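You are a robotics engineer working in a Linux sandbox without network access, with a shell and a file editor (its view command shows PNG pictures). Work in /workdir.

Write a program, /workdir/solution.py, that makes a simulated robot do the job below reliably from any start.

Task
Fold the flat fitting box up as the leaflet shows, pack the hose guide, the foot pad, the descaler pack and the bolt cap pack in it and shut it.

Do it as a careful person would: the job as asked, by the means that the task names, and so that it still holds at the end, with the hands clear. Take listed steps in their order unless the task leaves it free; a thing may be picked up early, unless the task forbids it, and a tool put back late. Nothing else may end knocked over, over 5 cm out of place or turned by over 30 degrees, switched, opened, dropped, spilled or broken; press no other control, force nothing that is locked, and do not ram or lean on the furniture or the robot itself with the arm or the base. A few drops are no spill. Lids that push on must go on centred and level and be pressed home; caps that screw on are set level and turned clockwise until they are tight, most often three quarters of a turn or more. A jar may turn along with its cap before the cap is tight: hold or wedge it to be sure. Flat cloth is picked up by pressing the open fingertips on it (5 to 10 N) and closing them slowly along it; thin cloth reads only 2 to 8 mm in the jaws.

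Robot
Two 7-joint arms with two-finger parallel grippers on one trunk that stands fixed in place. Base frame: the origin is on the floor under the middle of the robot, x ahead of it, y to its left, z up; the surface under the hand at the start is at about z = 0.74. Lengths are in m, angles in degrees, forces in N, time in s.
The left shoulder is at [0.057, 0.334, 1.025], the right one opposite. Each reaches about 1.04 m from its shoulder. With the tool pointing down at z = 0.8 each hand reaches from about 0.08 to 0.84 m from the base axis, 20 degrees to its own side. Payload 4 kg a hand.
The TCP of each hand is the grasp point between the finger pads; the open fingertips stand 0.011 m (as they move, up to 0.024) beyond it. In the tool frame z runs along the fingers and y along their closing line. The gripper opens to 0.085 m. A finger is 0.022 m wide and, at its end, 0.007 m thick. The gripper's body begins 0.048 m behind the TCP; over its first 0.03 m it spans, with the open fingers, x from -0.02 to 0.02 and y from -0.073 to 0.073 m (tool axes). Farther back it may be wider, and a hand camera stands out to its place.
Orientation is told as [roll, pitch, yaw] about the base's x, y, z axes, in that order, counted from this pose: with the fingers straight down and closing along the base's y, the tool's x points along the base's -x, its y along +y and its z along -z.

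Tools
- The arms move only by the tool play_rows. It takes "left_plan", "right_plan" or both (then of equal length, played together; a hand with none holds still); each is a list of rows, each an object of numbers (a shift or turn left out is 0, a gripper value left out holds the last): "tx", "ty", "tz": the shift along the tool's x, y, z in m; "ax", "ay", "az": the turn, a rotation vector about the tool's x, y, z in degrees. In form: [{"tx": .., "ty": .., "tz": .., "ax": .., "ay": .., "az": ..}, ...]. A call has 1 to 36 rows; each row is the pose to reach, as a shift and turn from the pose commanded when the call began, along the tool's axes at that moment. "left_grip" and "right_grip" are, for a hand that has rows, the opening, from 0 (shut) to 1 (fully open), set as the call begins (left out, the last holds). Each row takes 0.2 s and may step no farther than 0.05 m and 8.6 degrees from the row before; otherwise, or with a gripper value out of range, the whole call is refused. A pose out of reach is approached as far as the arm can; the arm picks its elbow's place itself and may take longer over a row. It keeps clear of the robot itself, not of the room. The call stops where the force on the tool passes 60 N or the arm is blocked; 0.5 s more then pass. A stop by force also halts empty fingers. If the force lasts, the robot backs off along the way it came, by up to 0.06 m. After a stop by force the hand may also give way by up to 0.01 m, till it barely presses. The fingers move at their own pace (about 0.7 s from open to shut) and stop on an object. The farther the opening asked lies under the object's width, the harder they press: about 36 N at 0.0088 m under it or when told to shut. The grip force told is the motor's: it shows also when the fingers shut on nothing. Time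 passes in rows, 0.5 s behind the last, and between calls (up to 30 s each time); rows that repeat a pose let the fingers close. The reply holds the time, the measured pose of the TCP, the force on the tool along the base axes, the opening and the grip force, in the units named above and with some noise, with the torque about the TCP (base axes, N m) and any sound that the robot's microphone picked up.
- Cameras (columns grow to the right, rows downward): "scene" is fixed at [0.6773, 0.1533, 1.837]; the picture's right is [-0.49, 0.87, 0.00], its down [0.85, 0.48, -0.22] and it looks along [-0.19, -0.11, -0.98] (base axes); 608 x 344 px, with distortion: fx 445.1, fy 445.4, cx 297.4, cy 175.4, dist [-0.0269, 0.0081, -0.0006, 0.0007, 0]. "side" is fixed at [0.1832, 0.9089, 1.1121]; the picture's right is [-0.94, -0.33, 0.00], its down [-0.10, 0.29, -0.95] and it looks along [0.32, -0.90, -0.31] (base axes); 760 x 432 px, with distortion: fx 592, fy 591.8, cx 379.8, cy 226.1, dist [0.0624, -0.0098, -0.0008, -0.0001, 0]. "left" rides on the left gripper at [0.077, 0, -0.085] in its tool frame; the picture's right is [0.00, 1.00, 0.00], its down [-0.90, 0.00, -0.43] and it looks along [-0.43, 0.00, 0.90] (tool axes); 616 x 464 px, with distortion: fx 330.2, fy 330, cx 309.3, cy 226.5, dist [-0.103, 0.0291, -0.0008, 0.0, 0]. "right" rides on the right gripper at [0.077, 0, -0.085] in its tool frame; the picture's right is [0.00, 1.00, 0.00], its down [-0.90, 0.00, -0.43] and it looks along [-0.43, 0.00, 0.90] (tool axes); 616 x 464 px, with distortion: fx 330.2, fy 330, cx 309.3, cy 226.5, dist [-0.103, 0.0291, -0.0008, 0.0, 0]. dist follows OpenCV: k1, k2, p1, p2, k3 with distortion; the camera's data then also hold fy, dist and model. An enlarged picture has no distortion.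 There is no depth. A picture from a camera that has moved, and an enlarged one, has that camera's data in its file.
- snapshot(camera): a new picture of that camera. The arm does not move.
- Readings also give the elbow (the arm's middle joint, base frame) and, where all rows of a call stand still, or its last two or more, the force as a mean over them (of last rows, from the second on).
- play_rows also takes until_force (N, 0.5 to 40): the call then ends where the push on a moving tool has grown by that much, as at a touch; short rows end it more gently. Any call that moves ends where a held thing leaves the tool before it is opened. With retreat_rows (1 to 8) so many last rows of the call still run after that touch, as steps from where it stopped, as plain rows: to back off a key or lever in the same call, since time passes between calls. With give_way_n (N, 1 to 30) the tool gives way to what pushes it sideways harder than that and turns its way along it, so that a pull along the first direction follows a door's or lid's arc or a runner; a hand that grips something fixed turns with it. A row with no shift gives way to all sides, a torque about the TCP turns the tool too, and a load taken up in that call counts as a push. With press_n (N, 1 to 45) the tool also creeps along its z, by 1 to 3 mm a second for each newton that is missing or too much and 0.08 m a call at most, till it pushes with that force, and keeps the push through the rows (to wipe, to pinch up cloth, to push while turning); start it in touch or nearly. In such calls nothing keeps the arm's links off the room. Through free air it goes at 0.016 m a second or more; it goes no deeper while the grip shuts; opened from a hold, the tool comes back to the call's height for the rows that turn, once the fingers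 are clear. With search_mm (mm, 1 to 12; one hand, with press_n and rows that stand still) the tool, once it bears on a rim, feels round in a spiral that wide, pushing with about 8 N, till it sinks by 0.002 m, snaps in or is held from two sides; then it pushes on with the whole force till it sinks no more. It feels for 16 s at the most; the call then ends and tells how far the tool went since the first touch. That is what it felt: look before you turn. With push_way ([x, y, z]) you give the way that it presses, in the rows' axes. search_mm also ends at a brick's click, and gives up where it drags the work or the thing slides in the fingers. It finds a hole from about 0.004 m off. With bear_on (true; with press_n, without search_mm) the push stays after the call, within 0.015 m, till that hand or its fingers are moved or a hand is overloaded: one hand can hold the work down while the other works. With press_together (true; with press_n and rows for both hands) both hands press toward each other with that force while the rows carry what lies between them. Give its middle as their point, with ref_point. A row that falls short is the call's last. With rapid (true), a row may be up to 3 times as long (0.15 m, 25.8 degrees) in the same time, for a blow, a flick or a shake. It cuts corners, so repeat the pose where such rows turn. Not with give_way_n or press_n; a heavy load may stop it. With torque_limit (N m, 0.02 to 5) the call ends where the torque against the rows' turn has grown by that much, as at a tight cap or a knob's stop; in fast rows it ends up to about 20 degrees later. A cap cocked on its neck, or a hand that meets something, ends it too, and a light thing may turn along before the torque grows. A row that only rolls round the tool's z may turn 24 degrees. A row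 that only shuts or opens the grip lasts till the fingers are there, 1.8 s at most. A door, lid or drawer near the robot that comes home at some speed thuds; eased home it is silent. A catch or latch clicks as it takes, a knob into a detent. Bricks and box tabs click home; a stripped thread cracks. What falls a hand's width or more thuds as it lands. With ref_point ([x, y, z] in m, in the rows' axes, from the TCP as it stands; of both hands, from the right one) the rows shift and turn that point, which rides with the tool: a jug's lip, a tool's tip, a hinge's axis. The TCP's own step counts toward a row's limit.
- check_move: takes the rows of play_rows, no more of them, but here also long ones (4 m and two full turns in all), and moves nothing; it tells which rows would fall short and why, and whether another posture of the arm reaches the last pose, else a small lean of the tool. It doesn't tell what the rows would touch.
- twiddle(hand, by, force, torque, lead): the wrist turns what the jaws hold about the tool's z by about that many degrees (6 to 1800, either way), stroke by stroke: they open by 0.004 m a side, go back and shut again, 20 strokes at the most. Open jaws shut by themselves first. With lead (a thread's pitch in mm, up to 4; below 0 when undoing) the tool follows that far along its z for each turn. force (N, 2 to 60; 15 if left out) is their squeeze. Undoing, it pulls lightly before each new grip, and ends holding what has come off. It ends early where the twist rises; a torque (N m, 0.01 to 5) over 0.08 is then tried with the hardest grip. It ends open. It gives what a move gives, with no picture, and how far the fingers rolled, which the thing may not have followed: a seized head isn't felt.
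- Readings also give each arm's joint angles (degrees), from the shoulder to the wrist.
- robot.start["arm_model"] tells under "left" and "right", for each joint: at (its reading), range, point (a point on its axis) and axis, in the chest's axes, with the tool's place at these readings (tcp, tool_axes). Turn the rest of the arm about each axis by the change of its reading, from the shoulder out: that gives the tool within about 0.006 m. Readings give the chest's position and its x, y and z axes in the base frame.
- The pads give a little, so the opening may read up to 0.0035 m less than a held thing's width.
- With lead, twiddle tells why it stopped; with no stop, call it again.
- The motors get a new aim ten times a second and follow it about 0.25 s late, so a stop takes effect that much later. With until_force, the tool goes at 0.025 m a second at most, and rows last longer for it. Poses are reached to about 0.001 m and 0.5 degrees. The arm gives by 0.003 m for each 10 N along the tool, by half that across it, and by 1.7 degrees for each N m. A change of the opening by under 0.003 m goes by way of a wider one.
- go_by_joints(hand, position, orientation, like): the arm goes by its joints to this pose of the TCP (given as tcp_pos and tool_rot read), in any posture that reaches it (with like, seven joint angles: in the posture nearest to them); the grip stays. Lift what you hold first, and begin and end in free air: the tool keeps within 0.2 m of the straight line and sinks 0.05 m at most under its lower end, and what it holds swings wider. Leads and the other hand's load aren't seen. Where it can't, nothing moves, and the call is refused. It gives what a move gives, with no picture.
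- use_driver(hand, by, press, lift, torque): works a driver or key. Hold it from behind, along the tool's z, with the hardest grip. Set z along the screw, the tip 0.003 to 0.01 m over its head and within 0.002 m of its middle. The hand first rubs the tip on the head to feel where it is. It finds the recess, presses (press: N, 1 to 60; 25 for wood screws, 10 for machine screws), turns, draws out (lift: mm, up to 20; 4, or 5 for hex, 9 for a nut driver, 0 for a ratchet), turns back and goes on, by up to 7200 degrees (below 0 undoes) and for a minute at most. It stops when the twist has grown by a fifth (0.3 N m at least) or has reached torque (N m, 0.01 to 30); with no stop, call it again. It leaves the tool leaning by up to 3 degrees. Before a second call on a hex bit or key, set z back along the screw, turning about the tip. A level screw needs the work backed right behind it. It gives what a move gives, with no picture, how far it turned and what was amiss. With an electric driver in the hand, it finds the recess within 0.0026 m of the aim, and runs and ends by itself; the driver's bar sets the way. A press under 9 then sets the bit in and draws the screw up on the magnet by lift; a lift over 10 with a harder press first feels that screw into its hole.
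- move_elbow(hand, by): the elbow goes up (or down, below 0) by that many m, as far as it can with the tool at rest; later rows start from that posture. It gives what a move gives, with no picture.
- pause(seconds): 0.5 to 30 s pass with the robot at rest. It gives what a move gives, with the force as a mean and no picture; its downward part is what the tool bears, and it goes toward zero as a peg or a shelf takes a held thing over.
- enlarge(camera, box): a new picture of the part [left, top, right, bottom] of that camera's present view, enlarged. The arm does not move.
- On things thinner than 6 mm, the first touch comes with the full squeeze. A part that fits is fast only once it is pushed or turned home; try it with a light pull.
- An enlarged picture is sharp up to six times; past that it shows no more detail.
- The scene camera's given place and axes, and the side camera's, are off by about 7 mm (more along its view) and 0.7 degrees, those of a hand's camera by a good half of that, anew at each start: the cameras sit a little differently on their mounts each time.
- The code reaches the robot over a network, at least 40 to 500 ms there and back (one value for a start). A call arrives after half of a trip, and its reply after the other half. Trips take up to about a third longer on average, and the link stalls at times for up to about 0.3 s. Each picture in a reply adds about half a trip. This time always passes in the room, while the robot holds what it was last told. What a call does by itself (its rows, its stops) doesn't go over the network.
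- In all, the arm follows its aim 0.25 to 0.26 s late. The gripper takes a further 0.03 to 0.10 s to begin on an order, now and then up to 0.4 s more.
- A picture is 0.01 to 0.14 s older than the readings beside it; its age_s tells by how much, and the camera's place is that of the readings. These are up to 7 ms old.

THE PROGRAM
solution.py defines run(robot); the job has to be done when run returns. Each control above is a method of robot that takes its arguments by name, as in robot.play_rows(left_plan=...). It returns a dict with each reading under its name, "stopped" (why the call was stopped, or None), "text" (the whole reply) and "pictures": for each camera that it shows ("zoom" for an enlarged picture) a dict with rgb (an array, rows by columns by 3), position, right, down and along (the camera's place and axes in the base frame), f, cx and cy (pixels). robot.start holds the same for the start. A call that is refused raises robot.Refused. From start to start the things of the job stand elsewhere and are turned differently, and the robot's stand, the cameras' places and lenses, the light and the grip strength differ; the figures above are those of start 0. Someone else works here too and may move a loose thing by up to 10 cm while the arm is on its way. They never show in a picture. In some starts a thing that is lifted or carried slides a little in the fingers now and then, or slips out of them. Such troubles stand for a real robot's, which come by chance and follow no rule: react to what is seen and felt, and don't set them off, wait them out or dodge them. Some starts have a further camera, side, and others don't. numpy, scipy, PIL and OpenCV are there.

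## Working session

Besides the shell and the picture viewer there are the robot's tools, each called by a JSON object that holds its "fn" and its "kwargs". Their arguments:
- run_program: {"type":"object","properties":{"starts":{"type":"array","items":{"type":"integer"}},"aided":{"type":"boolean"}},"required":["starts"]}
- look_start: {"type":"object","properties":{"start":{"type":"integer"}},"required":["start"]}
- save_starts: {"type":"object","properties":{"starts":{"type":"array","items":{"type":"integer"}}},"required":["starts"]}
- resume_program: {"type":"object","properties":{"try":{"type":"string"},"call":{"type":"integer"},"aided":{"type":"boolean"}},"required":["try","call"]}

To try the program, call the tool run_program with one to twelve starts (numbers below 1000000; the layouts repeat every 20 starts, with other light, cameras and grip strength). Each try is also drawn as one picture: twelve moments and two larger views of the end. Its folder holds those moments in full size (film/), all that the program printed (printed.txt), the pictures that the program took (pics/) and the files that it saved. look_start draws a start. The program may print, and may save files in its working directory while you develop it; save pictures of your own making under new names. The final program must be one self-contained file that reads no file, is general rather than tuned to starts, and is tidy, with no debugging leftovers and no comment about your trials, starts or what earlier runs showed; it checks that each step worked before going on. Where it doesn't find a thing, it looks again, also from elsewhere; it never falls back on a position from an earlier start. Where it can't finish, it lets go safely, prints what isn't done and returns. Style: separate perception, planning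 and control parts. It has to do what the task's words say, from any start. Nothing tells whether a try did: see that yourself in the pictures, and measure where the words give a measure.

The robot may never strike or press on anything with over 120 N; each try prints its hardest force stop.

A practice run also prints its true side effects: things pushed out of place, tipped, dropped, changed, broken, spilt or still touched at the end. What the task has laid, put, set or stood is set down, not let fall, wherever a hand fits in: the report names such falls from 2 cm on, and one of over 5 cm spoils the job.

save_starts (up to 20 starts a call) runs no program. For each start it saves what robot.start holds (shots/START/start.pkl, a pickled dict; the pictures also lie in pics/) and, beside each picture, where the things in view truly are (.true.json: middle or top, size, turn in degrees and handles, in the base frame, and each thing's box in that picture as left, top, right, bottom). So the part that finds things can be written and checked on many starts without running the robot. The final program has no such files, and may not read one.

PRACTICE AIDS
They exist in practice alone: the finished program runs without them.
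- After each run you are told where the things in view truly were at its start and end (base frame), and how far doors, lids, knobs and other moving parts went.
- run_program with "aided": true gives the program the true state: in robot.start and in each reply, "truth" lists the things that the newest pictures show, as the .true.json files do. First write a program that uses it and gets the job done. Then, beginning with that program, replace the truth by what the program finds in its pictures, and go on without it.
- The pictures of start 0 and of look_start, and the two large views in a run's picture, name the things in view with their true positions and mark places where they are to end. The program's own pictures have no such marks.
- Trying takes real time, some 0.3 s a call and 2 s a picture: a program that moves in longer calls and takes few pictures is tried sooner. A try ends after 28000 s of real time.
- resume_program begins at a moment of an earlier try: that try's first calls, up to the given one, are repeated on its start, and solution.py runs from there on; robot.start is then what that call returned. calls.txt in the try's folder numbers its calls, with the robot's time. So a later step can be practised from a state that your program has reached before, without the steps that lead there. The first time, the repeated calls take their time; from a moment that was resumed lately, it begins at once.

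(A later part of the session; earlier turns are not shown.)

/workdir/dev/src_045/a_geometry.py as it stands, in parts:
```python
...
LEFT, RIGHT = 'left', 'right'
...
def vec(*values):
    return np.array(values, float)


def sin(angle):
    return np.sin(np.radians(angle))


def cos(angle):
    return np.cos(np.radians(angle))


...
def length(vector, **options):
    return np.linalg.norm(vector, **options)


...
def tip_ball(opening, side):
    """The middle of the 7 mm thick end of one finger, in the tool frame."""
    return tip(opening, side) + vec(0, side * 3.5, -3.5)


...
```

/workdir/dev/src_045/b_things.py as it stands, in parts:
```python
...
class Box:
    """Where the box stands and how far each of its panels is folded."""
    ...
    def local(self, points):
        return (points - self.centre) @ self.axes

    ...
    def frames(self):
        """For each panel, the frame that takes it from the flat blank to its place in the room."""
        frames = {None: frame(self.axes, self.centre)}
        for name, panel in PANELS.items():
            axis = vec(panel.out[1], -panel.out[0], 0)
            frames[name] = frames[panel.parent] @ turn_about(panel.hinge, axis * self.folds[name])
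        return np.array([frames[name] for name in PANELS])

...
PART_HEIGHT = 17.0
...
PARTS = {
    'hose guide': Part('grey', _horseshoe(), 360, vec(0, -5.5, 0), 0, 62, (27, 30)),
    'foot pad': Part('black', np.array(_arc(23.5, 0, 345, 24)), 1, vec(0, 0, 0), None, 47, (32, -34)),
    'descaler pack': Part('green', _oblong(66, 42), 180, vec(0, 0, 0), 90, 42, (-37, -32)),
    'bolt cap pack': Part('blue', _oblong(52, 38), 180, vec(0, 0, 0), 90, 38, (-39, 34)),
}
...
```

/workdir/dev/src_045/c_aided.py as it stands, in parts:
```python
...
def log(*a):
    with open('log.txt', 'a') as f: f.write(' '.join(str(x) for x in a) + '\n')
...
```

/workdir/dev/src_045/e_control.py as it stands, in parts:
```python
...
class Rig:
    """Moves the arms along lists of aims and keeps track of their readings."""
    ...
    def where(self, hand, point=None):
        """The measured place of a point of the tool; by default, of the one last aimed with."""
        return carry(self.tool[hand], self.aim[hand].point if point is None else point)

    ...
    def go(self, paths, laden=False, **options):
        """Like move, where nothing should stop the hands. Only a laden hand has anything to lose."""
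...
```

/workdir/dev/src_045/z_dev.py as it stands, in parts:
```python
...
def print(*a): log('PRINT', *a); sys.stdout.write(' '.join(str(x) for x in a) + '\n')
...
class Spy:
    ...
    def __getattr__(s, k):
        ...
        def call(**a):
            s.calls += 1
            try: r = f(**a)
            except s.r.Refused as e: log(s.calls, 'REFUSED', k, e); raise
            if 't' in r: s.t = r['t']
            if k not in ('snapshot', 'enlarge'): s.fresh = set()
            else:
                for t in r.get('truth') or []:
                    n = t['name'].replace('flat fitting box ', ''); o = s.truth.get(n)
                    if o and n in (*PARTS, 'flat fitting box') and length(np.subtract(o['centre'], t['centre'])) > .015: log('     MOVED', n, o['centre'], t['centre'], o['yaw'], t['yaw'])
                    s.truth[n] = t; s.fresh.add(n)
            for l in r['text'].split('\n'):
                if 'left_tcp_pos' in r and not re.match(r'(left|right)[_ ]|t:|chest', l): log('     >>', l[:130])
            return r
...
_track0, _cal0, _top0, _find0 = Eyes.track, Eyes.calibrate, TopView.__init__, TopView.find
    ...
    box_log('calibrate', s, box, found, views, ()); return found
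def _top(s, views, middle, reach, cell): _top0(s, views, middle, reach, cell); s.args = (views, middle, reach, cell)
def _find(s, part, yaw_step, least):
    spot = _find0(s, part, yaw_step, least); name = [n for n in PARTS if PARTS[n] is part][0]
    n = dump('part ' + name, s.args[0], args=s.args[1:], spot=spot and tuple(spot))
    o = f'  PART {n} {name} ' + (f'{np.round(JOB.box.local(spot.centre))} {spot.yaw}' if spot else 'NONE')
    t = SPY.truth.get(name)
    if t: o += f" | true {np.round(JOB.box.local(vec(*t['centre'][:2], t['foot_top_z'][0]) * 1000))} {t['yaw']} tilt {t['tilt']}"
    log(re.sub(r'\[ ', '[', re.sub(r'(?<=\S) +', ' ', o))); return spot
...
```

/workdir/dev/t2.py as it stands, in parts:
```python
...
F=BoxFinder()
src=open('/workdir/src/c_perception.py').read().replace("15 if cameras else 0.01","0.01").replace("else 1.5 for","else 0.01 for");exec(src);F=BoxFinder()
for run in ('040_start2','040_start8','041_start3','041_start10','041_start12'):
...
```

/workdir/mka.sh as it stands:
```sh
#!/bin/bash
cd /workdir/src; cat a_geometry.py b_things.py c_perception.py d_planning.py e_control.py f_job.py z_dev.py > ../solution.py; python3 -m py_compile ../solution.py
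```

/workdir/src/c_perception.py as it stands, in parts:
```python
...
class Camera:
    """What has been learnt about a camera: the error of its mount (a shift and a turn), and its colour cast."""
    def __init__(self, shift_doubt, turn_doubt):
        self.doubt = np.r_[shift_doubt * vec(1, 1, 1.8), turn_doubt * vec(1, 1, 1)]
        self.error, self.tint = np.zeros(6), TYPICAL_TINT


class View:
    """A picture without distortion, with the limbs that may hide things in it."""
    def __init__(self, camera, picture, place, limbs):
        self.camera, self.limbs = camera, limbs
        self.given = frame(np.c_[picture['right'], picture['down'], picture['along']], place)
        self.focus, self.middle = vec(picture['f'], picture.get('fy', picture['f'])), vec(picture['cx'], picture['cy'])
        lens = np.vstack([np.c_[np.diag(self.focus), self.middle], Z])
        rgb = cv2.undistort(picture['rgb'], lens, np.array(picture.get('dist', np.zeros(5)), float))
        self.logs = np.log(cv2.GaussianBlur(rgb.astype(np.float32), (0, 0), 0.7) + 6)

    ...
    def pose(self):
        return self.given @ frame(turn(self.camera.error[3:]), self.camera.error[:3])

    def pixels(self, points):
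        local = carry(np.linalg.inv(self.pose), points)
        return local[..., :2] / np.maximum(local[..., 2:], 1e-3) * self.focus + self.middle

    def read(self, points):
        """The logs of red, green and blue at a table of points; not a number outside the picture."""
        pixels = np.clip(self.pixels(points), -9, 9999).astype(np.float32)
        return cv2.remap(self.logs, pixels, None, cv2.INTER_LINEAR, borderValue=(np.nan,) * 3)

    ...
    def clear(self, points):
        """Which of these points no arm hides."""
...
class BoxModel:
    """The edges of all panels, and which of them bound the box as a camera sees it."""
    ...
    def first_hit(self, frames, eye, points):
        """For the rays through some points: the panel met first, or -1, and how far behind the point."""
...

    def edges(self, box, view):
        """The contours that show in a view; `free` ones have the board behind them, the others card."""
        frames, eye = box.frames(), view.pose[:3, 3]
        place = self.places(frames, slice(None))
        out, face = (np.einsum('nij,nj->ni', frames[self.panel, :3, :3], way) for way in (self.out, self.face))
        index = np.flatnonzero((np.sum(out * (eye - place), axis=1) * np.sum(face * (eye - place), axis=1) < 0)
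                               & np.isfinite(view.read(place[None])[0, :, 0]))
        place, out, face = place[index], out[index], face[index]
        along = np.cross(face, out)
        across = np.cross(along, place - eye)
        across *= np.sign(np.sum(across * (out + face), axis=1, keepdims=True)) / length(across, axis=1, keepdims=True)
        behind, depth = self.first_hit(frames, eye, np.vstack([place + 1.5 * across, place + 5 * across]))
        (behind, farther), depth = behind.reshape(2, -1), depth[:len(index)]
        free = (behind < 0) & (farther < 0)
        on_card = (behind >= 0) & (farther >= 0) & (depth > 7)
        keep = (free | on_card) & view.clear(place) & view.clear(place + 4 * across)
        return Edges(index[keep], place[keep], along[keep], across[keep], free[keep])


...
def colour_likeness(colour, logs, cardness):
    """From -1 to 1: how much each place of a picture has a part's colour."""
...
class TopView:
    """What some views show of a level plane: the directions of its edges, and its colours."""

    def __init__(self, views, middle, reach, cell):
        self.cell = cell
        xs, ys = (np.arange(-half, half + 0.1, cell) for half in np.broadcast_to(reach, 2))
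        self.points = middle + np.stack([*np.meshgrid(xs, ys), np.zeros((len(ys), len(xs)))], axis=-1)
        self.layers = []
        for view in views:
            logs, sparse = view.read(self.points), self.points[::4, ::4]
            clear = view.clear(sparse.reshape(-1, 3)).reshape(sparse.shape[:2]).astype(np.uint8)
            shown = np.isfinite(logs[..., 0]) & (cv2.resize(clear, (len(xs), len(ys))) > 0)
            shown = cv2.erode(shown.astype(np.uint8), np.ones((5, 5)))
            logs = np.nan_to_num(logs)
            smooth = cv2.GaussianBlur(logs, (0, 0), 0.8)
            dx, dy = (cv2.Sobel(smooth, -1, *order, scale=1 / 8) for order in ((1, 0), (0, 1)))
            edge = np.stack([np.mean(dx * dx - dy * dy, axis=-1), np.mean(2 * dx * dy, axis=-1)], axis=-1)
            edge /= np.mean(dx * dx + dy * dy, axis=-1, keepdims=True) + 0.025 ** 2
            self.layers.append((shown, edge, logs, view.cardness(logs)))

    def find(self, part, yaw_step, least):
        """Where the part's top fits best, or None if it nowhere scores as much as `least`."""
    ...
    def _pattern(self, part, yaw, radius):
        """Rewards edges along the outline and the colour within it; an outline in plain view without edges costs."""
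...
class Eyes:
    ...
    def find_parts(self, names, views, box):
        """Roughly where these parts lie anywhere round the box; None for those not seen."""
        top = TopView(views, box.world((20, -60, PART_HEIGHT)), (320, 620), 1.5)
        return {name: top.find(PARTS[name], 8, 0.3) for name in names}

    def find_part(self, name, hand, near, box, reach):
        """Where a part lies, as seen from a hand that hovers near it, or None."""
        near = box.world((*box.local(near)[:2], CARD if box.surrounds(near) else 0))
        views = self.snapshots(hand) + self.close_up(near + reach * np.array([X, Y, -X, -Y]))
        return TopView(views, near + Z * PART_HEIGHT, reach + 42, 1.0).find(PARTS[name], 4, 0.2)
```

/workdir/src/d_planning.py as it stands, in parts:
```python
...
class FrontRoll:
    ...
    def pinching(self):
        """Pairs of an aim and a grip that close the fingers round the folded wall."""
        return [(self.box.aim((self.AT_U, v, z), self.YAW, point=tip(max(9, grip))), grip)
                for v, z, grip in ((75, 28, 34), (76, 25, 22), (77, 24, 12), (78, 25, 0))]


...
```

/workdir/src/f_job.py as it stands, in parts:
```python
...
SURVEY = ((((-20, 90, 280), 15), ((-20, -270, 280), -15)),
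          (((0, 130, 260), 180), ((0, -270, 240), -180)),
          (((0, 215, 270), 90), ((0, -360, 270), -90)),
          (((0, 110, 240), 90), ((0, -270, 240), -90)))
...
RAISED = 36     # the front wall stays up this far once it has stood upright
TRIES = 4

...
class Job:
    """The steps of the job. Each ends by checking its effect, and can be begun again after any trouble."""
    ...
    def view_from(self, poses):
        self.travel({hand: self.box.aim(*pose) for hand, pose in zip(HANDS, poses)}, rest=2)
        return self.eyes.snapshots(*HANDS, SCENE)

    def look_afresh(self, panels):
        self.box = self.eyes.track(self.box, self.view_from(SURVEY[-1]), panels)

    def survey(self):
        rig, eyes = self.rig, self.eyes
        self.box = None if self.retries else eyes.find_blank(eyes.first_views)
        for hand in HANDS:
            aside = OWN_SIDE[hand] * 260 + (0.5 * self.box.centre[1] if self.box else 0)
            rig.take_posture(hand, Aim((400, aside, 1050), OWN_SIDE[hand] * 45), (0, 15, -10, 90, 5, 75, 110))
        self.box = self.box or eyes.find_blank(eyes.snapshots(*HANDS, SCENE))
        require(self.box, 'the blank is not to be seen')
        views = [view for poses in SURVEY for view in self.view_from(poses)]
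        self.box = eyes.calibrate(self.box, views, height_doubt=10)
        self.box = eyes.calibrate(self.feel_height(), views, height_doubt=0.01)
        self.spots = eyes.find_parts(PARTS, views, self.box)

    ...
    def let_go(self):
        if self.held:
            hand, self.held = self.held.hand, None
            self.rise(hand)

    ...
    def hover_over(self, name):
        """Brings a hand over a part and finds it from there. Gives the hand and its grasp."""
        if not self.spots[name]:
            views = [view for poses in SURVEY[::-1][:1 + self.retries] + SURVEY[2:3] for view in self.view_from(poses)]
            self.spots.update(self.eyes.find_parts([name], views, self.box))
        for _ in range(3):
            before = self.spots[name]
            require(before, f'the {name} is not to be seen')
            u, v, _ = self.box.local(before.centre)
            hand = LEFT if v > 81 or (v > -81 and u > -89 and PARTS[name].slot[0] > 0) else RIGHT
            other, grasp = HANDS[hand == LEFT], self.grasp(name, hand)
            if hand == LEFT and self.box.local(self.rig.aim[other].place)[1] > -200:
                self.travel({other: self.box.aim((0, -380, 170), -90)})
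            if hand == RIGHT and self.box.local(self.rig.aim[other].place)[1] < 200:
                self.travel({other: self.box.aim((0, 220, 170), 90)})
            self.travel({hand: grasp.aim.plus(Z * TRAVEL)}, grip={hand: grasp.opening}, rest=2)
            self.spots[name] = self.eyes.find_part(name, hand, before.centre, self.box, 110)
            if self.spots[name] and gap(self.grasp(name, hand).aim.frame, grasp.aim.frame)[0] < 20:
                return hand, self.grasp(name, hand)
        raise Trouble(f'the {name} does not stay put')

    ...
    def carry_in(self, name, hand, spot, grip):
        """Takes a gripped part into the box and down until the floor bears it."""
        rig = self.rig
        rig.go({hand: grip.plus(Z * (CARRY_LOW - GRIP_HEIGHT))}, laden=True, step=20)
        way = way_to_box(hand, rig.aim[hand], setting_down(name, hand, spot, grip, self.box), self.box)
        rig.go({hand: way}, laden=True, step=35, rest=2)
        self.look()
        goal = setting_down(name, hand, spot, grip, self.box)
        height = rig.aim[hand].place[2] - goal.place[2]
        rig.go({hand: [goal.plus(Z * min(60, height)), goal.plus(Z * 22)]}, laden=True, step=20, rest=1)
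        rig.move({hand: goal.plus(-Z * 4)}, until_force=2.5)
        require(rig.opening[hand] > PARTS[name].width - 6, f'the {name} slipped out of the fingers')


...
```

```bash
cd /workdir; python3 - <<'E'
p='src/c_perception.py'; s=open(p).read()
s=s.replace('''    def __init__(self, views, middle, reach, cell):
        self.cell = cell''','''    def __init__(self, views, middle, reach, cell, in_sight):
        self.cell = cell''')
s=s.replace('''            clear = view.clear(sparse.reshape(-1, 3)).reshape(sparse.shape[:2]).astype(np.uint8)''','''            clear = in_sight(view, sparse.reshape(-1, 3)).reshape(sparse.shape[:2]).astype(np.uint8)''')
s=s.replace('''    def edges(self, box, view):''','''    def in_sight(self, box, view, points):
        """Which of these points neither the box nor an arm hides."""
        return view.clear(points) & (self.first_hit(box.frames(), view.pose[:3, 3], points)[1] > 0)

    def edges(self, box, view):''')
s=s.replace('''(320, 620), 1.5)''','''(320, 620), 1.5,
                      partial(self.finder.model.in_sight, box))''')
s=s.replace('''        return TopView(views, near + Z * PART_HEIGHT, reach + 42, 1.0).find(PARTS[name], 4, 0.2)''','''        top = TopView(views, near + Z * PART_HEIGHT, reach + 42, 1.0, partial(self.finder.model.in_sight, box))
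        return top.find(PARTS[name], 4, 0.2)''')
open(p,'w').write(s)
p='src/z_dev.py'; s=open(p).read()
s=s.replace("def _top(s, views, middle, reach, cell): _top0(s, views, middle, reach, cell); s.args = (views, middle, reach, cell)","def _top(s, views, middle, reach, cell, sight): _top0(s, views, middle, reach, cell, sight); s.args = (views, middle, reach, cell)")
s=s.replace("args=s.args[1:], spot=","args=s.args[1:], box=(JOB.box.centre, JOB.box.yaw, JOB.box.folds), spot=")
s=s.replace("not re.match(r'(left|right)[_ ]|t:|chest', l)","not re.match(r'(left|right)[_ ]|t:|chest|stops so far|.*changed by as much', l)")
open(p,'w').write(s)
E
cat > dev/o2.py <<'E'
import pickle,glob,sys,time
src=''.join(open(f'/workdir/src/{n}.py').read() for n in ('a_geometry','b_things','c_perception','d_planning','e_control','f_job'))
exec(src)
np.set_printoptions(suppress=True,linewidth=200,precision=1)
def load(run,n):
    d=pickle.load(open(f'/workdir/runs/{run}/looks/{n:03d}.pkl','rb')); V=[]
    for v in d['views']:
        c=Camera(3,.4); c.error,c.tint=v['error'],v['tint']; p=dict(v['pic']); p['rgb']=cv2.imdecode(p.pop('png'),1)
        w=View(c,p,v['place'],v['limbs']); w.rgb=p['rgb']; V.append(w)
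    d['views']=V; return d
def last_box(run,n):
    while True:
        d=pickle.load(open(f'/workdir/runs/{run}/looks/{n:03d}.pkl','rb'))
        if 'box' in d: return Box(*d['box'])
        n-=1
def montage(views,out,cols=3,w=500,marks=()):
    T=[]
    for v in views:
        im=np.clip(np.exp(v.logs)-6,0,255).astype(np.uint8)[...,::-1].copy()
        for m in marks:
            for q in v.pixels(np.atleast_2d(m)): 
                if abs(q).max()<5000: cv2.circle(im,tuple(int(x) for x in q),1,(0,0,255),-1)
        s=w/im.shape[1]; im=cv2.resize(im,None,fx=s,fy=s); t=np.zeros((int(w*.76),w,3),np.uint8); h=min(len(im),len(t)); t[:h]=im[:h,:w]; T.append(t)
    while len(T)%cols: T.append(T[0]*0)
    cv2.imwrite(out,np.vstack([np.hstack(T[i:i+cols]) for i in range(0,len(T),cols)]))
def score(top,part,step=4):
    shown = sum(l[0] for l in top.layers); edge = sum(l[0][..., None] * l[1] for l in top.layers)
    colour = sum(l[0] * colour_likeness(part.colour, *l[2:]) for l in top.layers)
    pic = np.dstack([edge, shown, colour]).astype(np.float32); r = int(36 / top.cell) + 6
    S=np.max([cv2.matchTemplate(pic, top._pattern(part, y, r), cv2.TM_CCORR) for y in np.arange(0,part.period,step)],axis=0)
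    return S, top.points[r:-r,r:-r]
MODEL=BoxModel()
def part_report(run,n,sight=True):
    d=load(run,n); name=d['tag'][5:]; box=last_box(run,n)
    top=TopView(d['views'],*d['args'],partial(MODEL.in_sight,box) if sight else (lambda v,p:v.clear(p)))
    S,P=score(top,PARTS[name],4 if top.cell<1.2 else 8); t=np.array(d['truth'][name]['centre'][:2])*1000
    dist=length(P[...,:2]-t,axis=-1)
    return name, round(float(S[dist<10].max(initial=-9)),2), round(float(S[dist>=10].max()),2), box.local(P.reshape(-1,3)[np.argmax(np.where(dist>=10,S,-9))])[:2]
E
cat > dev/t9.py <<'E'
exec(open('/workdir/dev/o2.py').read())
for n in (52,54,56):
    for s in (False,True): print(n,s,part_report('045_start108',n,s))
d=load('045_start108',56); t=np.array(d['truth']['bolt cap pack']['centre'])*1000
montage(d['views'],'/workdir/dev/m.png',3,480,[t+vec(0,0,8)+vec(cos(a),sin(a),0)*45 for a in range(0,360,10)])
E
python3 dev/t9.py
```

```text
52 False ('bolt cap pack', -9.0, -0.08, array([-247.7,   50.1]))
52 True ('bolt cap pack', -9.0, 0.04, array([ -71.7, -126. ]))
54 False ('bolt cap pack', -0.17, 0.1, array([  93.5, -642.4]))
54 True ('bolt cap pack', 0.74, 0.44, array([-150.8, -200.8]))
56 False ('bolt cap pack', 0.08, 0.05, array([ 166.2, -631.5]))
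56 True ('bolt cap pack', 0.99, 0.39, array([ -58.3, -209.4]))
```

View /workdir/dev/m.png

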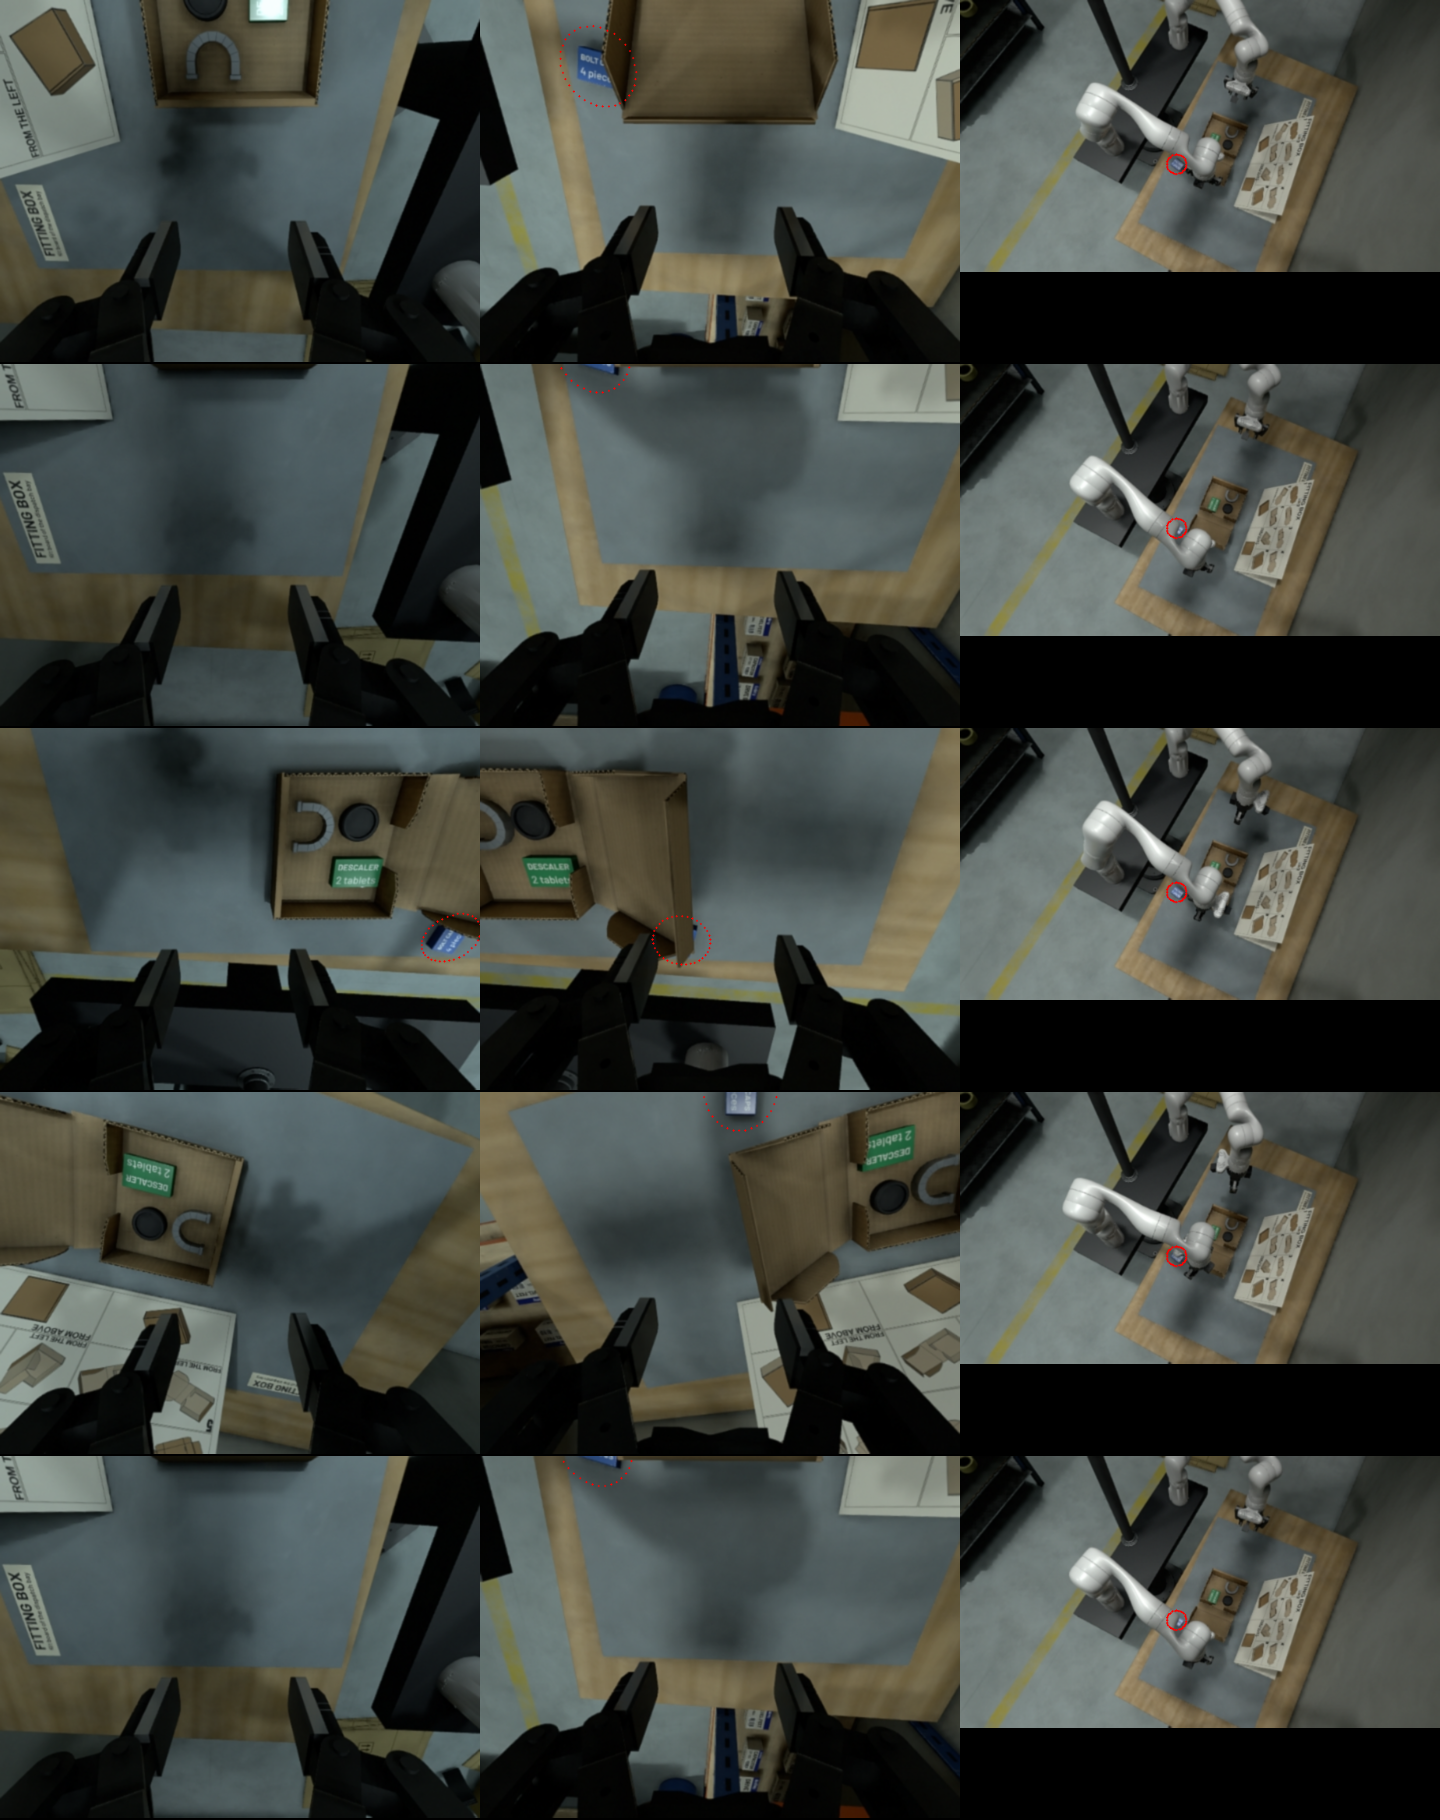

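```bash
cd /workdir; python3 - <<'E'
p='src/f_job.py'; s=open(p).read()
s=s.replace('''    def look_afresh(self, panels):''','''    def look_round(self):
        return [view for poses in SURVEY for view in self.view_from(poses)]

    def look_afresh(self, panels):''')
s=s.replace('''        views = [view for poses in SURVEY for view in self.view_from(poses)]
        self.box = eyes.calibrate''','''        views = self.look_round()
        self.box = eyes.calibrate''')
s=s.replace('''        if not self.spots[name]:
            views = [view for poses in SURVEY[::-1][:1 + self.retries] + SURVEY[2:3] for view in self.view_from(poses)]
            self.spots.update(self.eyes.find_parts([name], views, self.box))
        for _ in range(3):
            before = self.spots[name]
''','''        for _ in range(4):
            if not self.spots[name]:
                self.spots.update(self.eyes.find_parts([name], self.look_round(), self.box))
            before = self.spots[name]
''')
s=s.replace("TRIES = 4","TRIES = 5")
s=s.replace("rig.go({hand: way}, laden=True, step=35, rest=2)","rig.go({hand: way}, laden=True, step=28, rest=2)")
open(p,'w').write(s)
E
cat > hack.py <<'E'
_p=Job.press_tabs_home; _n=[0]
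def _q(s):
    _n[0]+=1
    if _n[0]<=2: s.let_go(); return False
    return _p(s)
Job.press_tabs_home=_q
E
./mka.sh
```

```text
(no output)
```

{"fn": "resume_program", "kwargs": {"try": "045_start119", "call": 125, "aided": true}}

```text
start 119: the program ran to its end; ended at 443 s after 104 calls; force stops 0; side effects: none; picture: runs/047_start119/film.png
truly, at the start (base frame, m): flat fitting box middle [0.463, 0.122, 0.75], turned 180.0 degrees; hose guide middle [0.553, 0.352, 0.757], turned 158.0 degrees; flat fitting box inside top [0.463, 0.12, 0.752], turned 180.0 degrees; foot pad middle [0.407, 0.432, 0.757], turned 112.0 degrees; descaler pack middle [0.58, -0.26, 0.757], turned -133.0 degrees; bolt cap pack middle [0.372, -0.268, 0.757], turned 109.0 degrees; flat fitting box inner wall middle [0.465, 0.289, 0.75], turned to -0.0 degrees (shut 90.0, open 0.0); flat fitting box wall top middle [0.464, 0.26, 0.75], turned to -0.0 degrees (shut 90.0, open 0.0); flat fitting box lid middle [0.462, -0.089, 0.75], turned to 0.0 degrees (shut 90.0, open 0.0); flat fitting box back wall middle [0.463, 0.014, 0.75], turned to -0.0 degrees (shut 90.0, open 0.0); flat fitting box front wall middle [0.464, 0.23, 0.75], turned to -0.0 degrees (shut 90.0, open 0.0); flat fitting box left front ear middle [0.58, 0.229, 0.75], turned to -0.0 degrees (shut 90.0, open 0.0); flat fitting box right lid wing middle [0.357, -0.092, 0.75], turned to 0.0 degrees (shut 90.0, open 0.0); flat fitting box left lid wing middle [0.567, -0.093, 0.75], turned to 0.0 degrees (shut 90.0, open 0.0); flat fitting box lid flap middle [0.461, -0.188, 0.75], turned to 0.0 degrees (shut 90.0, open 0.0); flat fitting box right back ear middle [0.347, 0.015, 0.75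], turned to 0.0 degrees (shut 90.0, open 0.0)
truly, at the end (base frame, m): flat fitting box middle [0.468, 0.126, 0.75], turned -180.0 degrees; hose guide middle [0.553, 0.352, 0.757], turned 158.0 degrees; flat fitting box inside top [0.468, 0.124, 0.752], turned -180.0 degrees; foot pad middle [0.407, 0.432, 0.757], turned 112.0 degrees; descaler pack middle [0.58, -0.26, 0.757], turned -133.0 degrees; bolt cap pack middle [0.373, -0.268, 0.757], turned 109.0 degrees; flat fitting box wall top middle [0.467, 0.204, 0.803], turned to 93.5 degrees (shut 90.0, open 0.0); flat fitting box left front ear middle [0.527, 0.205, 0.777], turned to 89.6 degrees (shut 90.0, open 0.0); flat fitting box front wall middle [0.467, 0.208, 0.777], turned to 89.5 degrees (shut 90.0, open 0.0); flat fitting box inner wall middle [0.467, 0.201, 0.777], turned to 85.8 degrees (shut 90.0, open 0.0); flat fitting box right back ear middle [0.409, 0.048, 0.777], turned to 92.1 degrees (shut 90.0, open 0.0); flat fitting box left side middle [0.557, 0.127, 0.777], turned to 89.8 degrees (shut 90.0, open 0.0); flat fitting box right front ear middle [0.408, 0.204, 0.777], turned to 89.6 degrees (shut 90.0, open 0.0); flat fitting box back wall middle [0.469, 0.018, 0.751], turned to 0.0 degrees (shut 90.0, open 0.0); flat fitting box right side middle [0.379, 0.125, 0.777], turned to 89.8 degrees (shut 90.0, open 0.0); flat fitting box right lid wing middle [0.365, -0.09, 0.751], turned to 0.0 degrees (shut 90.0, open 0.0)
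truly, parts that move: flat fitting box inner wall turns from 90 (shut) to 0 (open) degrees: -0 at the start, -0 to 129.8 on the way, 85.8 at the end; flat fitting box wall top turns from 90 (shut) to 0 (open) degrees: -0 at the start, -0 to 95 on the way, 93.5 at the end; flat fitting box lid turns from 90 (shut) to 0 (open) degrees: 0 at the start, 0 to 0 on the way, -0 at the end; flat fitting box back wall turns from 90 (shut) to 0 (open) degrees: -0 at the start, -0.5 to 0.3 on the way, 0 at the end; flat fitting box front wall turns from 90 (shut) to 0 (open) degrees: -0 at the start, -0.1 to 90.6 on the way, 89.5 at the end; flat fitting box left front ear turns from 90 (shut) to 0 (open) degrees: -0 at the start, -0 to 90 on the way, 89.6 at the end; flat fitting box right lid wing turns from 90 (shut) to 0 (open) degrees: 0 at the start, 0 to 0 on the way, 0 at the end; flat fitting box left lid wing turns from 90 (shut) to 0 (open) degrees: 0 at the start, 0 to 0 on the way, 0 at the end
Trouble in "roll the front wall": the front wall sprang open
Trouble in "roll the front wall": the front wall sprang open
```

```bash
cd /workdir; cut -c1-170 runs/047_start119/log.txt | grep -vE "hold:|view_from|withdraw|rise:" | tail -n +9
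```

```text
  LOOK 0 lift_edge:1262 [463.6 123.6 749.6] 1.1 ag 0.99 inner=32 | err [0.6 0.6 0.6] 0.1 tilt 0 inner=31
136 272s raise_front:1342 | l [51.7 221.4 62. ] F[0.2 -0.1 0.4] w0
137 275s raise_front:1343 | l [51.1 63.8 76.2] F[1. 0.5 3.3] w0
139 280s raise_front:1345 | l [50.7 144.1 125.5] F[0. 0.3 0.2] w0
  LOOK 1 raise_front:1347 [464.3 123.7 749.6] 0.8 ag 0.92 front=47 inner=35 | err [1.3 0.7 0.6] -0.2 tilt 0 inner=32
143 287s roll_front:1356 | l [52.4 151.3 122.3] F[-0.1 -0.2 -0.4] w36
144 292s roll_front:1357 | l [53.1 87.2 41.2] F[-0.3 0.5 5.8] w40
     >> stopped in row 3 (left hand): the held thing left the tool; the commanded pose is now the measured one
145 293s roll_front:1361 | l [53.3 67.1 35.3] F[1.1 -6.8 6.8] w38
146 295s roll_front:1361 | l [53.2 67.4 32.7] F[-0.1 -4.3 6.5] w39
147 296s roll_front:1361 | l [53.2 69. 32.5] F[-1.4 -3.4 11.3] w32
148 299s roll_front:1361 | l [53.5 74.3 30.9] F[-2.1 0.6 12.9] w15
149 300s roll_front:1361 | l [53.4 76.1 29.4] F[-0.8 3. 6.9] w12
152 305s roll_front:1364 | l [54.5 72.6 28.1] F[-0. -0.3 0.6] w9
153 308s roll_front:1365 | l [55. 72.2 28.1] F[-0. -0.1 0.2] w85
154 310s roll_front:1367 | l [54.6 71.8 133.6] F[-0.2 -0.1 0.7] w85 | r [-79.8 -120.2 126.2] F[-0.5 -0.1 0. ] w0
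  LOOK 2 roll_front:1369 [465.7 121. 749.6] 0.8 ag 0.96 front=49 | err [1.7 1. 0.6] -0.2 tilt 0 front=52 ridge=29 inner=74
PRINT Trouble in "roll the front wall": the front wall sprang open
  LOOK 3 look_afresh:1168 [464.3 119.4 749.6] 1.0 ag 1.00 front=54 inner=93 | err [0.3 -0.6 0.6] -0.0 tilt 0 front=52 ridge=29 inner=74
176 346s roll_front:1356 | l [51.9 105.2 128.2] F[0.1 -0.6 0.1] w36
177 351s roll_front:1357 | l [52. 86.5 39.8] F[-0.2 1.2 1.8] w37
178 352s roll_front:1361 | l [52.3 71.9 28.7] F[0.5 -3.3 0.6] w35
179 354s roll_front:1361 | l [51.6 73.5 25.8] F[1.2 -3.1 0. ] w23
180 356s roll_front:1361 | l [51.7 75.6 24.9] F[0.6 -2.5 0.7] w14
181 358s roll_front:1361 | l [51.7 78. 24.8] F[-0.1 -2.3 0.3] w10
184 363s roll_front:1364 | l [52.2 78. 25.7] F[0.1 -0.1 -0.2] w9
185 365s roll_front:1365 | l [52. 77.4 25.4] F[0.1 -0.1 0.1] w85
186 368s roll_front:1367 | l [52.7 78.1 130.7] F[0. -0.2 0.5] w85 | r [-80.9 -120.5 124.2] F[-0.4 -0.1 0.2] w0
  LOOK 6 roll_front:1369 [466.9 125.6 749.6] 0.8 ag 0.96 front=50 | err [1.9 1.6 0.6] -0.2 tilt 0 front=52 ridge=32 inner=74
PRINT Trouble in "roll the front wall": the front wall sprang open
  LOOK 7 look_afresh:1168 [465.8 124.2 749.6] 1.0 ag 0.99 front=56 inner=97 | err [0.8 0.2 0.6] 0.0 tilt 0 front=52 ridge=32 inner=74
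208 404s roll_front:1356 | l [51.6 102.3 127. ] F[0.1 -0.1 0.2] w36
209 409s roll_front:1357 | l [51.2 86.8 39.2] F[0.2 1.1 1.9] w36
210 411s roll_front:1361 | l [51.7 72. 28.7] F[0.9 -3. 1.1] w34
211 412s roll_front:1361 | l [51.3 74.1 25.7] F[0.2 -2.6 0.8] w23
212 414s roll_front:1361 | l [51.4 75.6 24.5] F[-0. -2.6 0.3] w14
213 416s roll_front:1361 | l [51.4 77.8 24.6] F[0. -2.8 0. ] w9
214 418s press_tabs_home:1379 | l [52. 77.9 23. ] F[-6.8 0.9 20.1] w9
217 424s press_tabs_home:1383 | r [-50.7 75. 67.3] F[0.2 0.1 -0.5] w0
218 426s press_tabs_home:1386 | r [-49.2 76.2 59.7] F[-2.7 -4.6 13.2] w0
     >> heard: click, click
219 428s press_tabs_home:1386 | r [-49. 76.6 57.8] F[-4. -8.8 25.5] w0
220 430s press_tabs_home:1386 | r [-48.8 77. 56. ] F[-6.5 -13. 35.3] w0
221 432s press_tabs_home:1386 | r [-48.2 79. 56.1] F[-8.8 -14.6 45. ] w0
224 437s roll_front:1364 | l [55.4 77.2 17. ] F[0.4 0.3 0.2] w10
225 439s roll_front:1365 | l [55.3 77.2 16.9] F[0.1 -0.1 -0.2] w30
226 442s roll_front:1367 | l [55. 77.5 121.8] F[0.1 -0.2 0.2] w30 | r [-80.8 -119. 127.1] F[-0.1 -0.3 0. ] w0
  LOOK 10 roll_front:1369 [469.3 127.2 749.6] 0.2 ag 1.00 front=88 | err [1.3 1.2 0.6] 0.2 tilt 0 front=90 inner=86
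```

```bash
cd /workdir; sed -i 's/for v, z, grip in ((75, 28, 34), (76, 25, 22), (77, 24, 12), (78, 25, 0))\]/for v, z, grip in ((70, 28, 30), (73, 22, 22), (77, 21, 12), (78, 24, 0))]/' src/d_planning.py; cat > hack.py <<'E'
_go=Rig.go
def _g(s,paths,laden=False,**o):
    _go(s,paths,laden,**o)
    if sys._getframe(1).f_code.co_name=='roll_front':
        SPY.snapshot(camera='scene')
        log('   TR',np.round(JOB.box.local(s.where(LEFT,tip_ball(s.opening[LEFT],1)))),{k.replace('all','')[:16]:SPY.truth[k]['now'] for k in('front wall','wall top','inner wall','left side','right side','left front ear','right front ear') if k in SPY.fresh})
Rig.go=_g
E
./mka.sh
```

```text
(no output)
```

{"fn": "resume_program", "kwargs": {"try": "045_start119", "call": 125, "aided": true}}

```text
start 119: the program ran to its end; ended at 329 s after 47 calls; force stops 0; side effects: none; picture: runs/048_start119/film.png
truly, at the start (base frame, m): flat fitting box middle [0.463, 0.122, 0.75], turned 180.0 degrees; hose guide middle [0.553, 0.352, 0.757], turned 158.0 degrees; flat fitting box inside top [0.463, 0.12, 0.752], turned 180.0 degrees; foot pad middle [0.407, 0.432, 0.757], turned 112.0 degrees; descaler pack middle [0.58, -0.26, 0.757], turned -133.0 degrees; bolt cap pack middle [0.372, -0.268, 0.757], turned 109.0 degrees; flat fitting box inner wall middle [0.465, 0.289, 0.75], turned to -0.0 degrees (shut 90.0, open 0.0); flat fitting box wall top middle [0.464, 0.26, 0.75], turned to -0.0 degrees (shut 90.0, open 0.0); flat fitting box lid middle [0.462, -0.089, 0.75], turned to 0.0 degrees (shut 90.0, open 0.0); flat fitting box back wall middle [0.463, 0.014, 0.75], turned to -0.0 degrees (shut 90.0, open 0.0); flat fitting box front wall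 middle [0.464, 0.23, 0.75], turned to -0.0 degrees (shut 90.0, open 0.0); flat fitting box left front ear middle [0.58, 0.229, 0.75], turned to -0.0 degrees (shut 90.0, open 0.0); flat fitting box right lid wing middle [0.357, -0.092, 0.75], turned to 0.0 degrees (shut 90.0, open 0.0); flat fitting box left lid wing middle [0.567, -0.093, 0.75], turned to 0.0 degrees (shut 90.0, open 0.0); flat fitting box lid flap middle [0.461, -0.188, 0.75], turned to 0.0 degrees (shut 90.0, open 0.0); flat fitting box right back ear middle [0.347, 0.015, 0.75], turned to 0.0 degrees (shut 90.0, open 0.0)
truly, at the end (base frame, m): flat fitting box middle [0.465, 0.125, 0.75], turned -180.0 degrees; hose guide middle [0.553, 0.352, 0.757], turned 158.0 degrees; flat fitting box inside top [0.465, 0.124, 0.752], turned -180.0 degrees; foot pad middle [0.407, 0.432, 0.757], turned 112.0 degrees; descaler pack middle [0.58, -0.26, 0.757], turned -133.0 degrees; bolt cap pack middle [0.373, -0.268, 0.757], turned 109.0 degrees; flat fitting box wall top middle [0.465, 0.204, 0.803], turned to 93.5 degrees (shut 90.0, open 0.0); flat fitting box left front ear middle [0.525, 0.204, 0.777], turned to 89.6 degrees (shut 90.0, open 0.0); flat fitting box front wall middle [0.465, 0.207, 0.777], turned to 89.5 degrees (shut 90.0, open 0.0); flat fitting box inner wall middle [0.465, 0.2, 0.777], turned to 85.7 degrees (shut 90.0, open 0.0); flat fitting box right back ear middle [0.406, 0.048, 0.777], turned to 92.3 degrees (shut 90.0, open 0.0); flat fitting box left side middle [0.554, 0.126, 0.777], turned to 89.8 degrees (shut 90.0, open 0.0); flat fitting box right front ear middle [0.405, 0.203, 0.777], turned to 89.6 degrees (shut 90.0, open 0.0); flat fitting box back wall middle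 [0.466, 0.017, 0.75], turned to -0.0 degrees (shut 90.0, open 0.0); flat fitting box right side middle [0.376, 0.125, 0.777], turned to 89.8 degrees (shut 90.0, open 0.0); flat fitting box right lid wing middle [0.361, -0.09, 0.751], turned to 0.0 degrees (shut 90.0, open 0.0)
truly, parts that move: flat fitting box inner wall turns from 90 (shut) to 0 (open) degrees: -0 at the start, -0 to 128.1 on the way, 85.7 at the end; flat fitting box wall top turns from 90 (shut) to 0 (open) degrees: -0 at the start, -0 to 94.9 on the way, 93.5 at the end; flat fitting box lid turns from 90 (shut) to 0 (open) degrees: 0 at the start, 0 to 0 on the way, 0 at the end; flat fitting box back wall turns from 90 (shut) to 0 (open) degrees: -0 at the start, -0 to 0.3 on the way, -0 at the end; flat fitting box front wall turns from 90 (shut) to 0 (open) degrees: -0 at the start, -0.2 to 90.6 on the way, 89.5 at the end; flat fitting box left front ear turns from 90 (shut) to 0 (open) degrees: -0 at the start, -0 to 90 on the way, 89.6 at the end; flat fitting box right lid wing turns from 90 (shut) to 0 (open) degrees: 0 at the start, 0 to 0 on the way, 0 at the end; flat fitting box left lid wing turns from 90 (shut) to 0 (open) degrees: 0 at the start, 0 to 0 on the way, 0 at the end
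```

```bash
cd /workdir; cut -c1-170 runs/048_start119/log.txt | grep -vE "hold:|view_from|withdraw|rise:" | tail -n +13
```

```text
  LOOK 1 raise_front:1347 [464.4 123.6 749.6] 0.8 ag 0.93 front=47 inner=36 | err [1.4 1.6 0.6] -0.2 tilt 0 inner=32
143 288s _g:3 | l [52.2 151.1 121.3] F[0. 0. 0.] w36
   TR [ 52. 151. 121.] {'w top': 3.0, 'inner w': 31.9, 'left side': 86.1, 'right side': 87.8, 'left front ear': 86.5, 'right front ear': 85.8}
145 293s _g:3 | l [52.7 86. 40.5] F[-0.1 0.2 4.8] w39
   TR [53. 42. 41.] {'front w': 90.4, 'w top': 15.6, 'inner w': 115.8, 'left side': 86.1, 'right side': 87.5, 'left front ear': 90.0}
147 294s _g:3 | l [52.4 68.4 29.2] F[0.3 -1. 4.8] w30
   TR [52. 50. 33.] {'front w': 90.0, 'w top': 13.4, 'inner w': 127.7, 'left side': 86.3, 'right side': 87.5, 'left front ear': 89.6}
149 296s _g:3 | l [52.4 70.2 26. ] F[-1.2 -2.4 7.8] w24
   TR [52. 55. 30.] {'front w': 90.4, 'w top': 23.2, 'inner w': 127.9, 'left side': 86.7, 'right side': 87.5, 'left front ear': 89.9}
151 299s _g:3 | l [52.5 74.1 22.9] F[0.2 -4.2 4.4] w17
   TR [52. 62. 27.] {'front w': 90.4, 'w top': 41.5, 'inner w': 124.7, 'left side': 87.2, 'right side': 87.9, 'left front ear': 89.9}
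153 301s _g:3 | l [52.6 77.8 22.1] F[1.4 -2.4 -3.2] w10
   TR [53. 69. 26.] {'front w': 90.6, 'w top': 56.7, 'inner w': 122.2, 'left side': 87.6, 'right side': 88.1, 'left front ear': 90.0}
155 304s press_tabs_home:1379 | l [52.8 77.8 21.2] F[-6.1 -0.1 19.6] w9
156 306s _g:3 | r [-0.6 -34.7 19. ] F[0.1 -0.2 0.6] w0
157 308s _g:3 | r [-0.2 -34.3 123.8] F[0.1 0.1 0. ] w0
158 310s _g:3 | r [-51.1 75.3 69.4] F[-0.1 0.1 -0.5] w0
159 312s press_tabs_home:1386 | r [-50.8 75.6 59.8] F[-1.7 -5.8 14.9] w0
     >> heard: click, click
160 314s press_tabs_home:1386 | r [-50.2 74.8 56.3] F[-4.9 -10.8 23.3] w0
161 316s press_tabs_home:1386 | r [-49.7 76.1 55.2] F[-6.2 -14.5 34.5] w0
162 318s press_tabs_home:1386 | r [-49. 77.8 54.3] F[-8. -14.4 44.2] w0
163 320s _g:3 | r [-48.2 78.2 67.2] F[-0. -0. 0.] w0
164 321s _g:3 | r [-48.7 78.5 125.4] F[0.9 -0.7 -1. ] w0
165 322s _g:3 | l [56.3 79.4 16.2] F[0.2 0.3 -0.1] w10
166 324s _g:3 | l [56.3 79.4 16.3] F[0.2 -0.1 0. ] w30
   TR [56. 61. 21.] {'front w': 89.5, 'w top': 93.5, 'inner w': 85.7, 'left side': 89.8, 'right side': 89.8, 'left front ear': 89.6, 'right front ear': 89.6}
168 327s _g:3 | l [56.3 79.2 122. ] F[0.1 0.2 -0.1] w30 | r [-80.8 -119.3 125.8] F[0.1 -0.4 0.1] w0
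   TR [ 56.  61. 126.] {'front w': 89.5, 'w top': 93.5, 'inner w': 85.7, 'left side': 89.8, 'right side': 89.8, 'left front ear': 89.6, 'right front ear': 89.6}
  LOOK 2 roll_front:1369 [466.7 126.5 749.6] 0.0 ag 0.99 front=89 | err [1.7 1.5 0.6] 0.0 tilt 0 front=90 inner=86
```

```bash
cd /workdir; rm -f hack.py resume.txt; ./mka.sh
```

```text
(no output)
```

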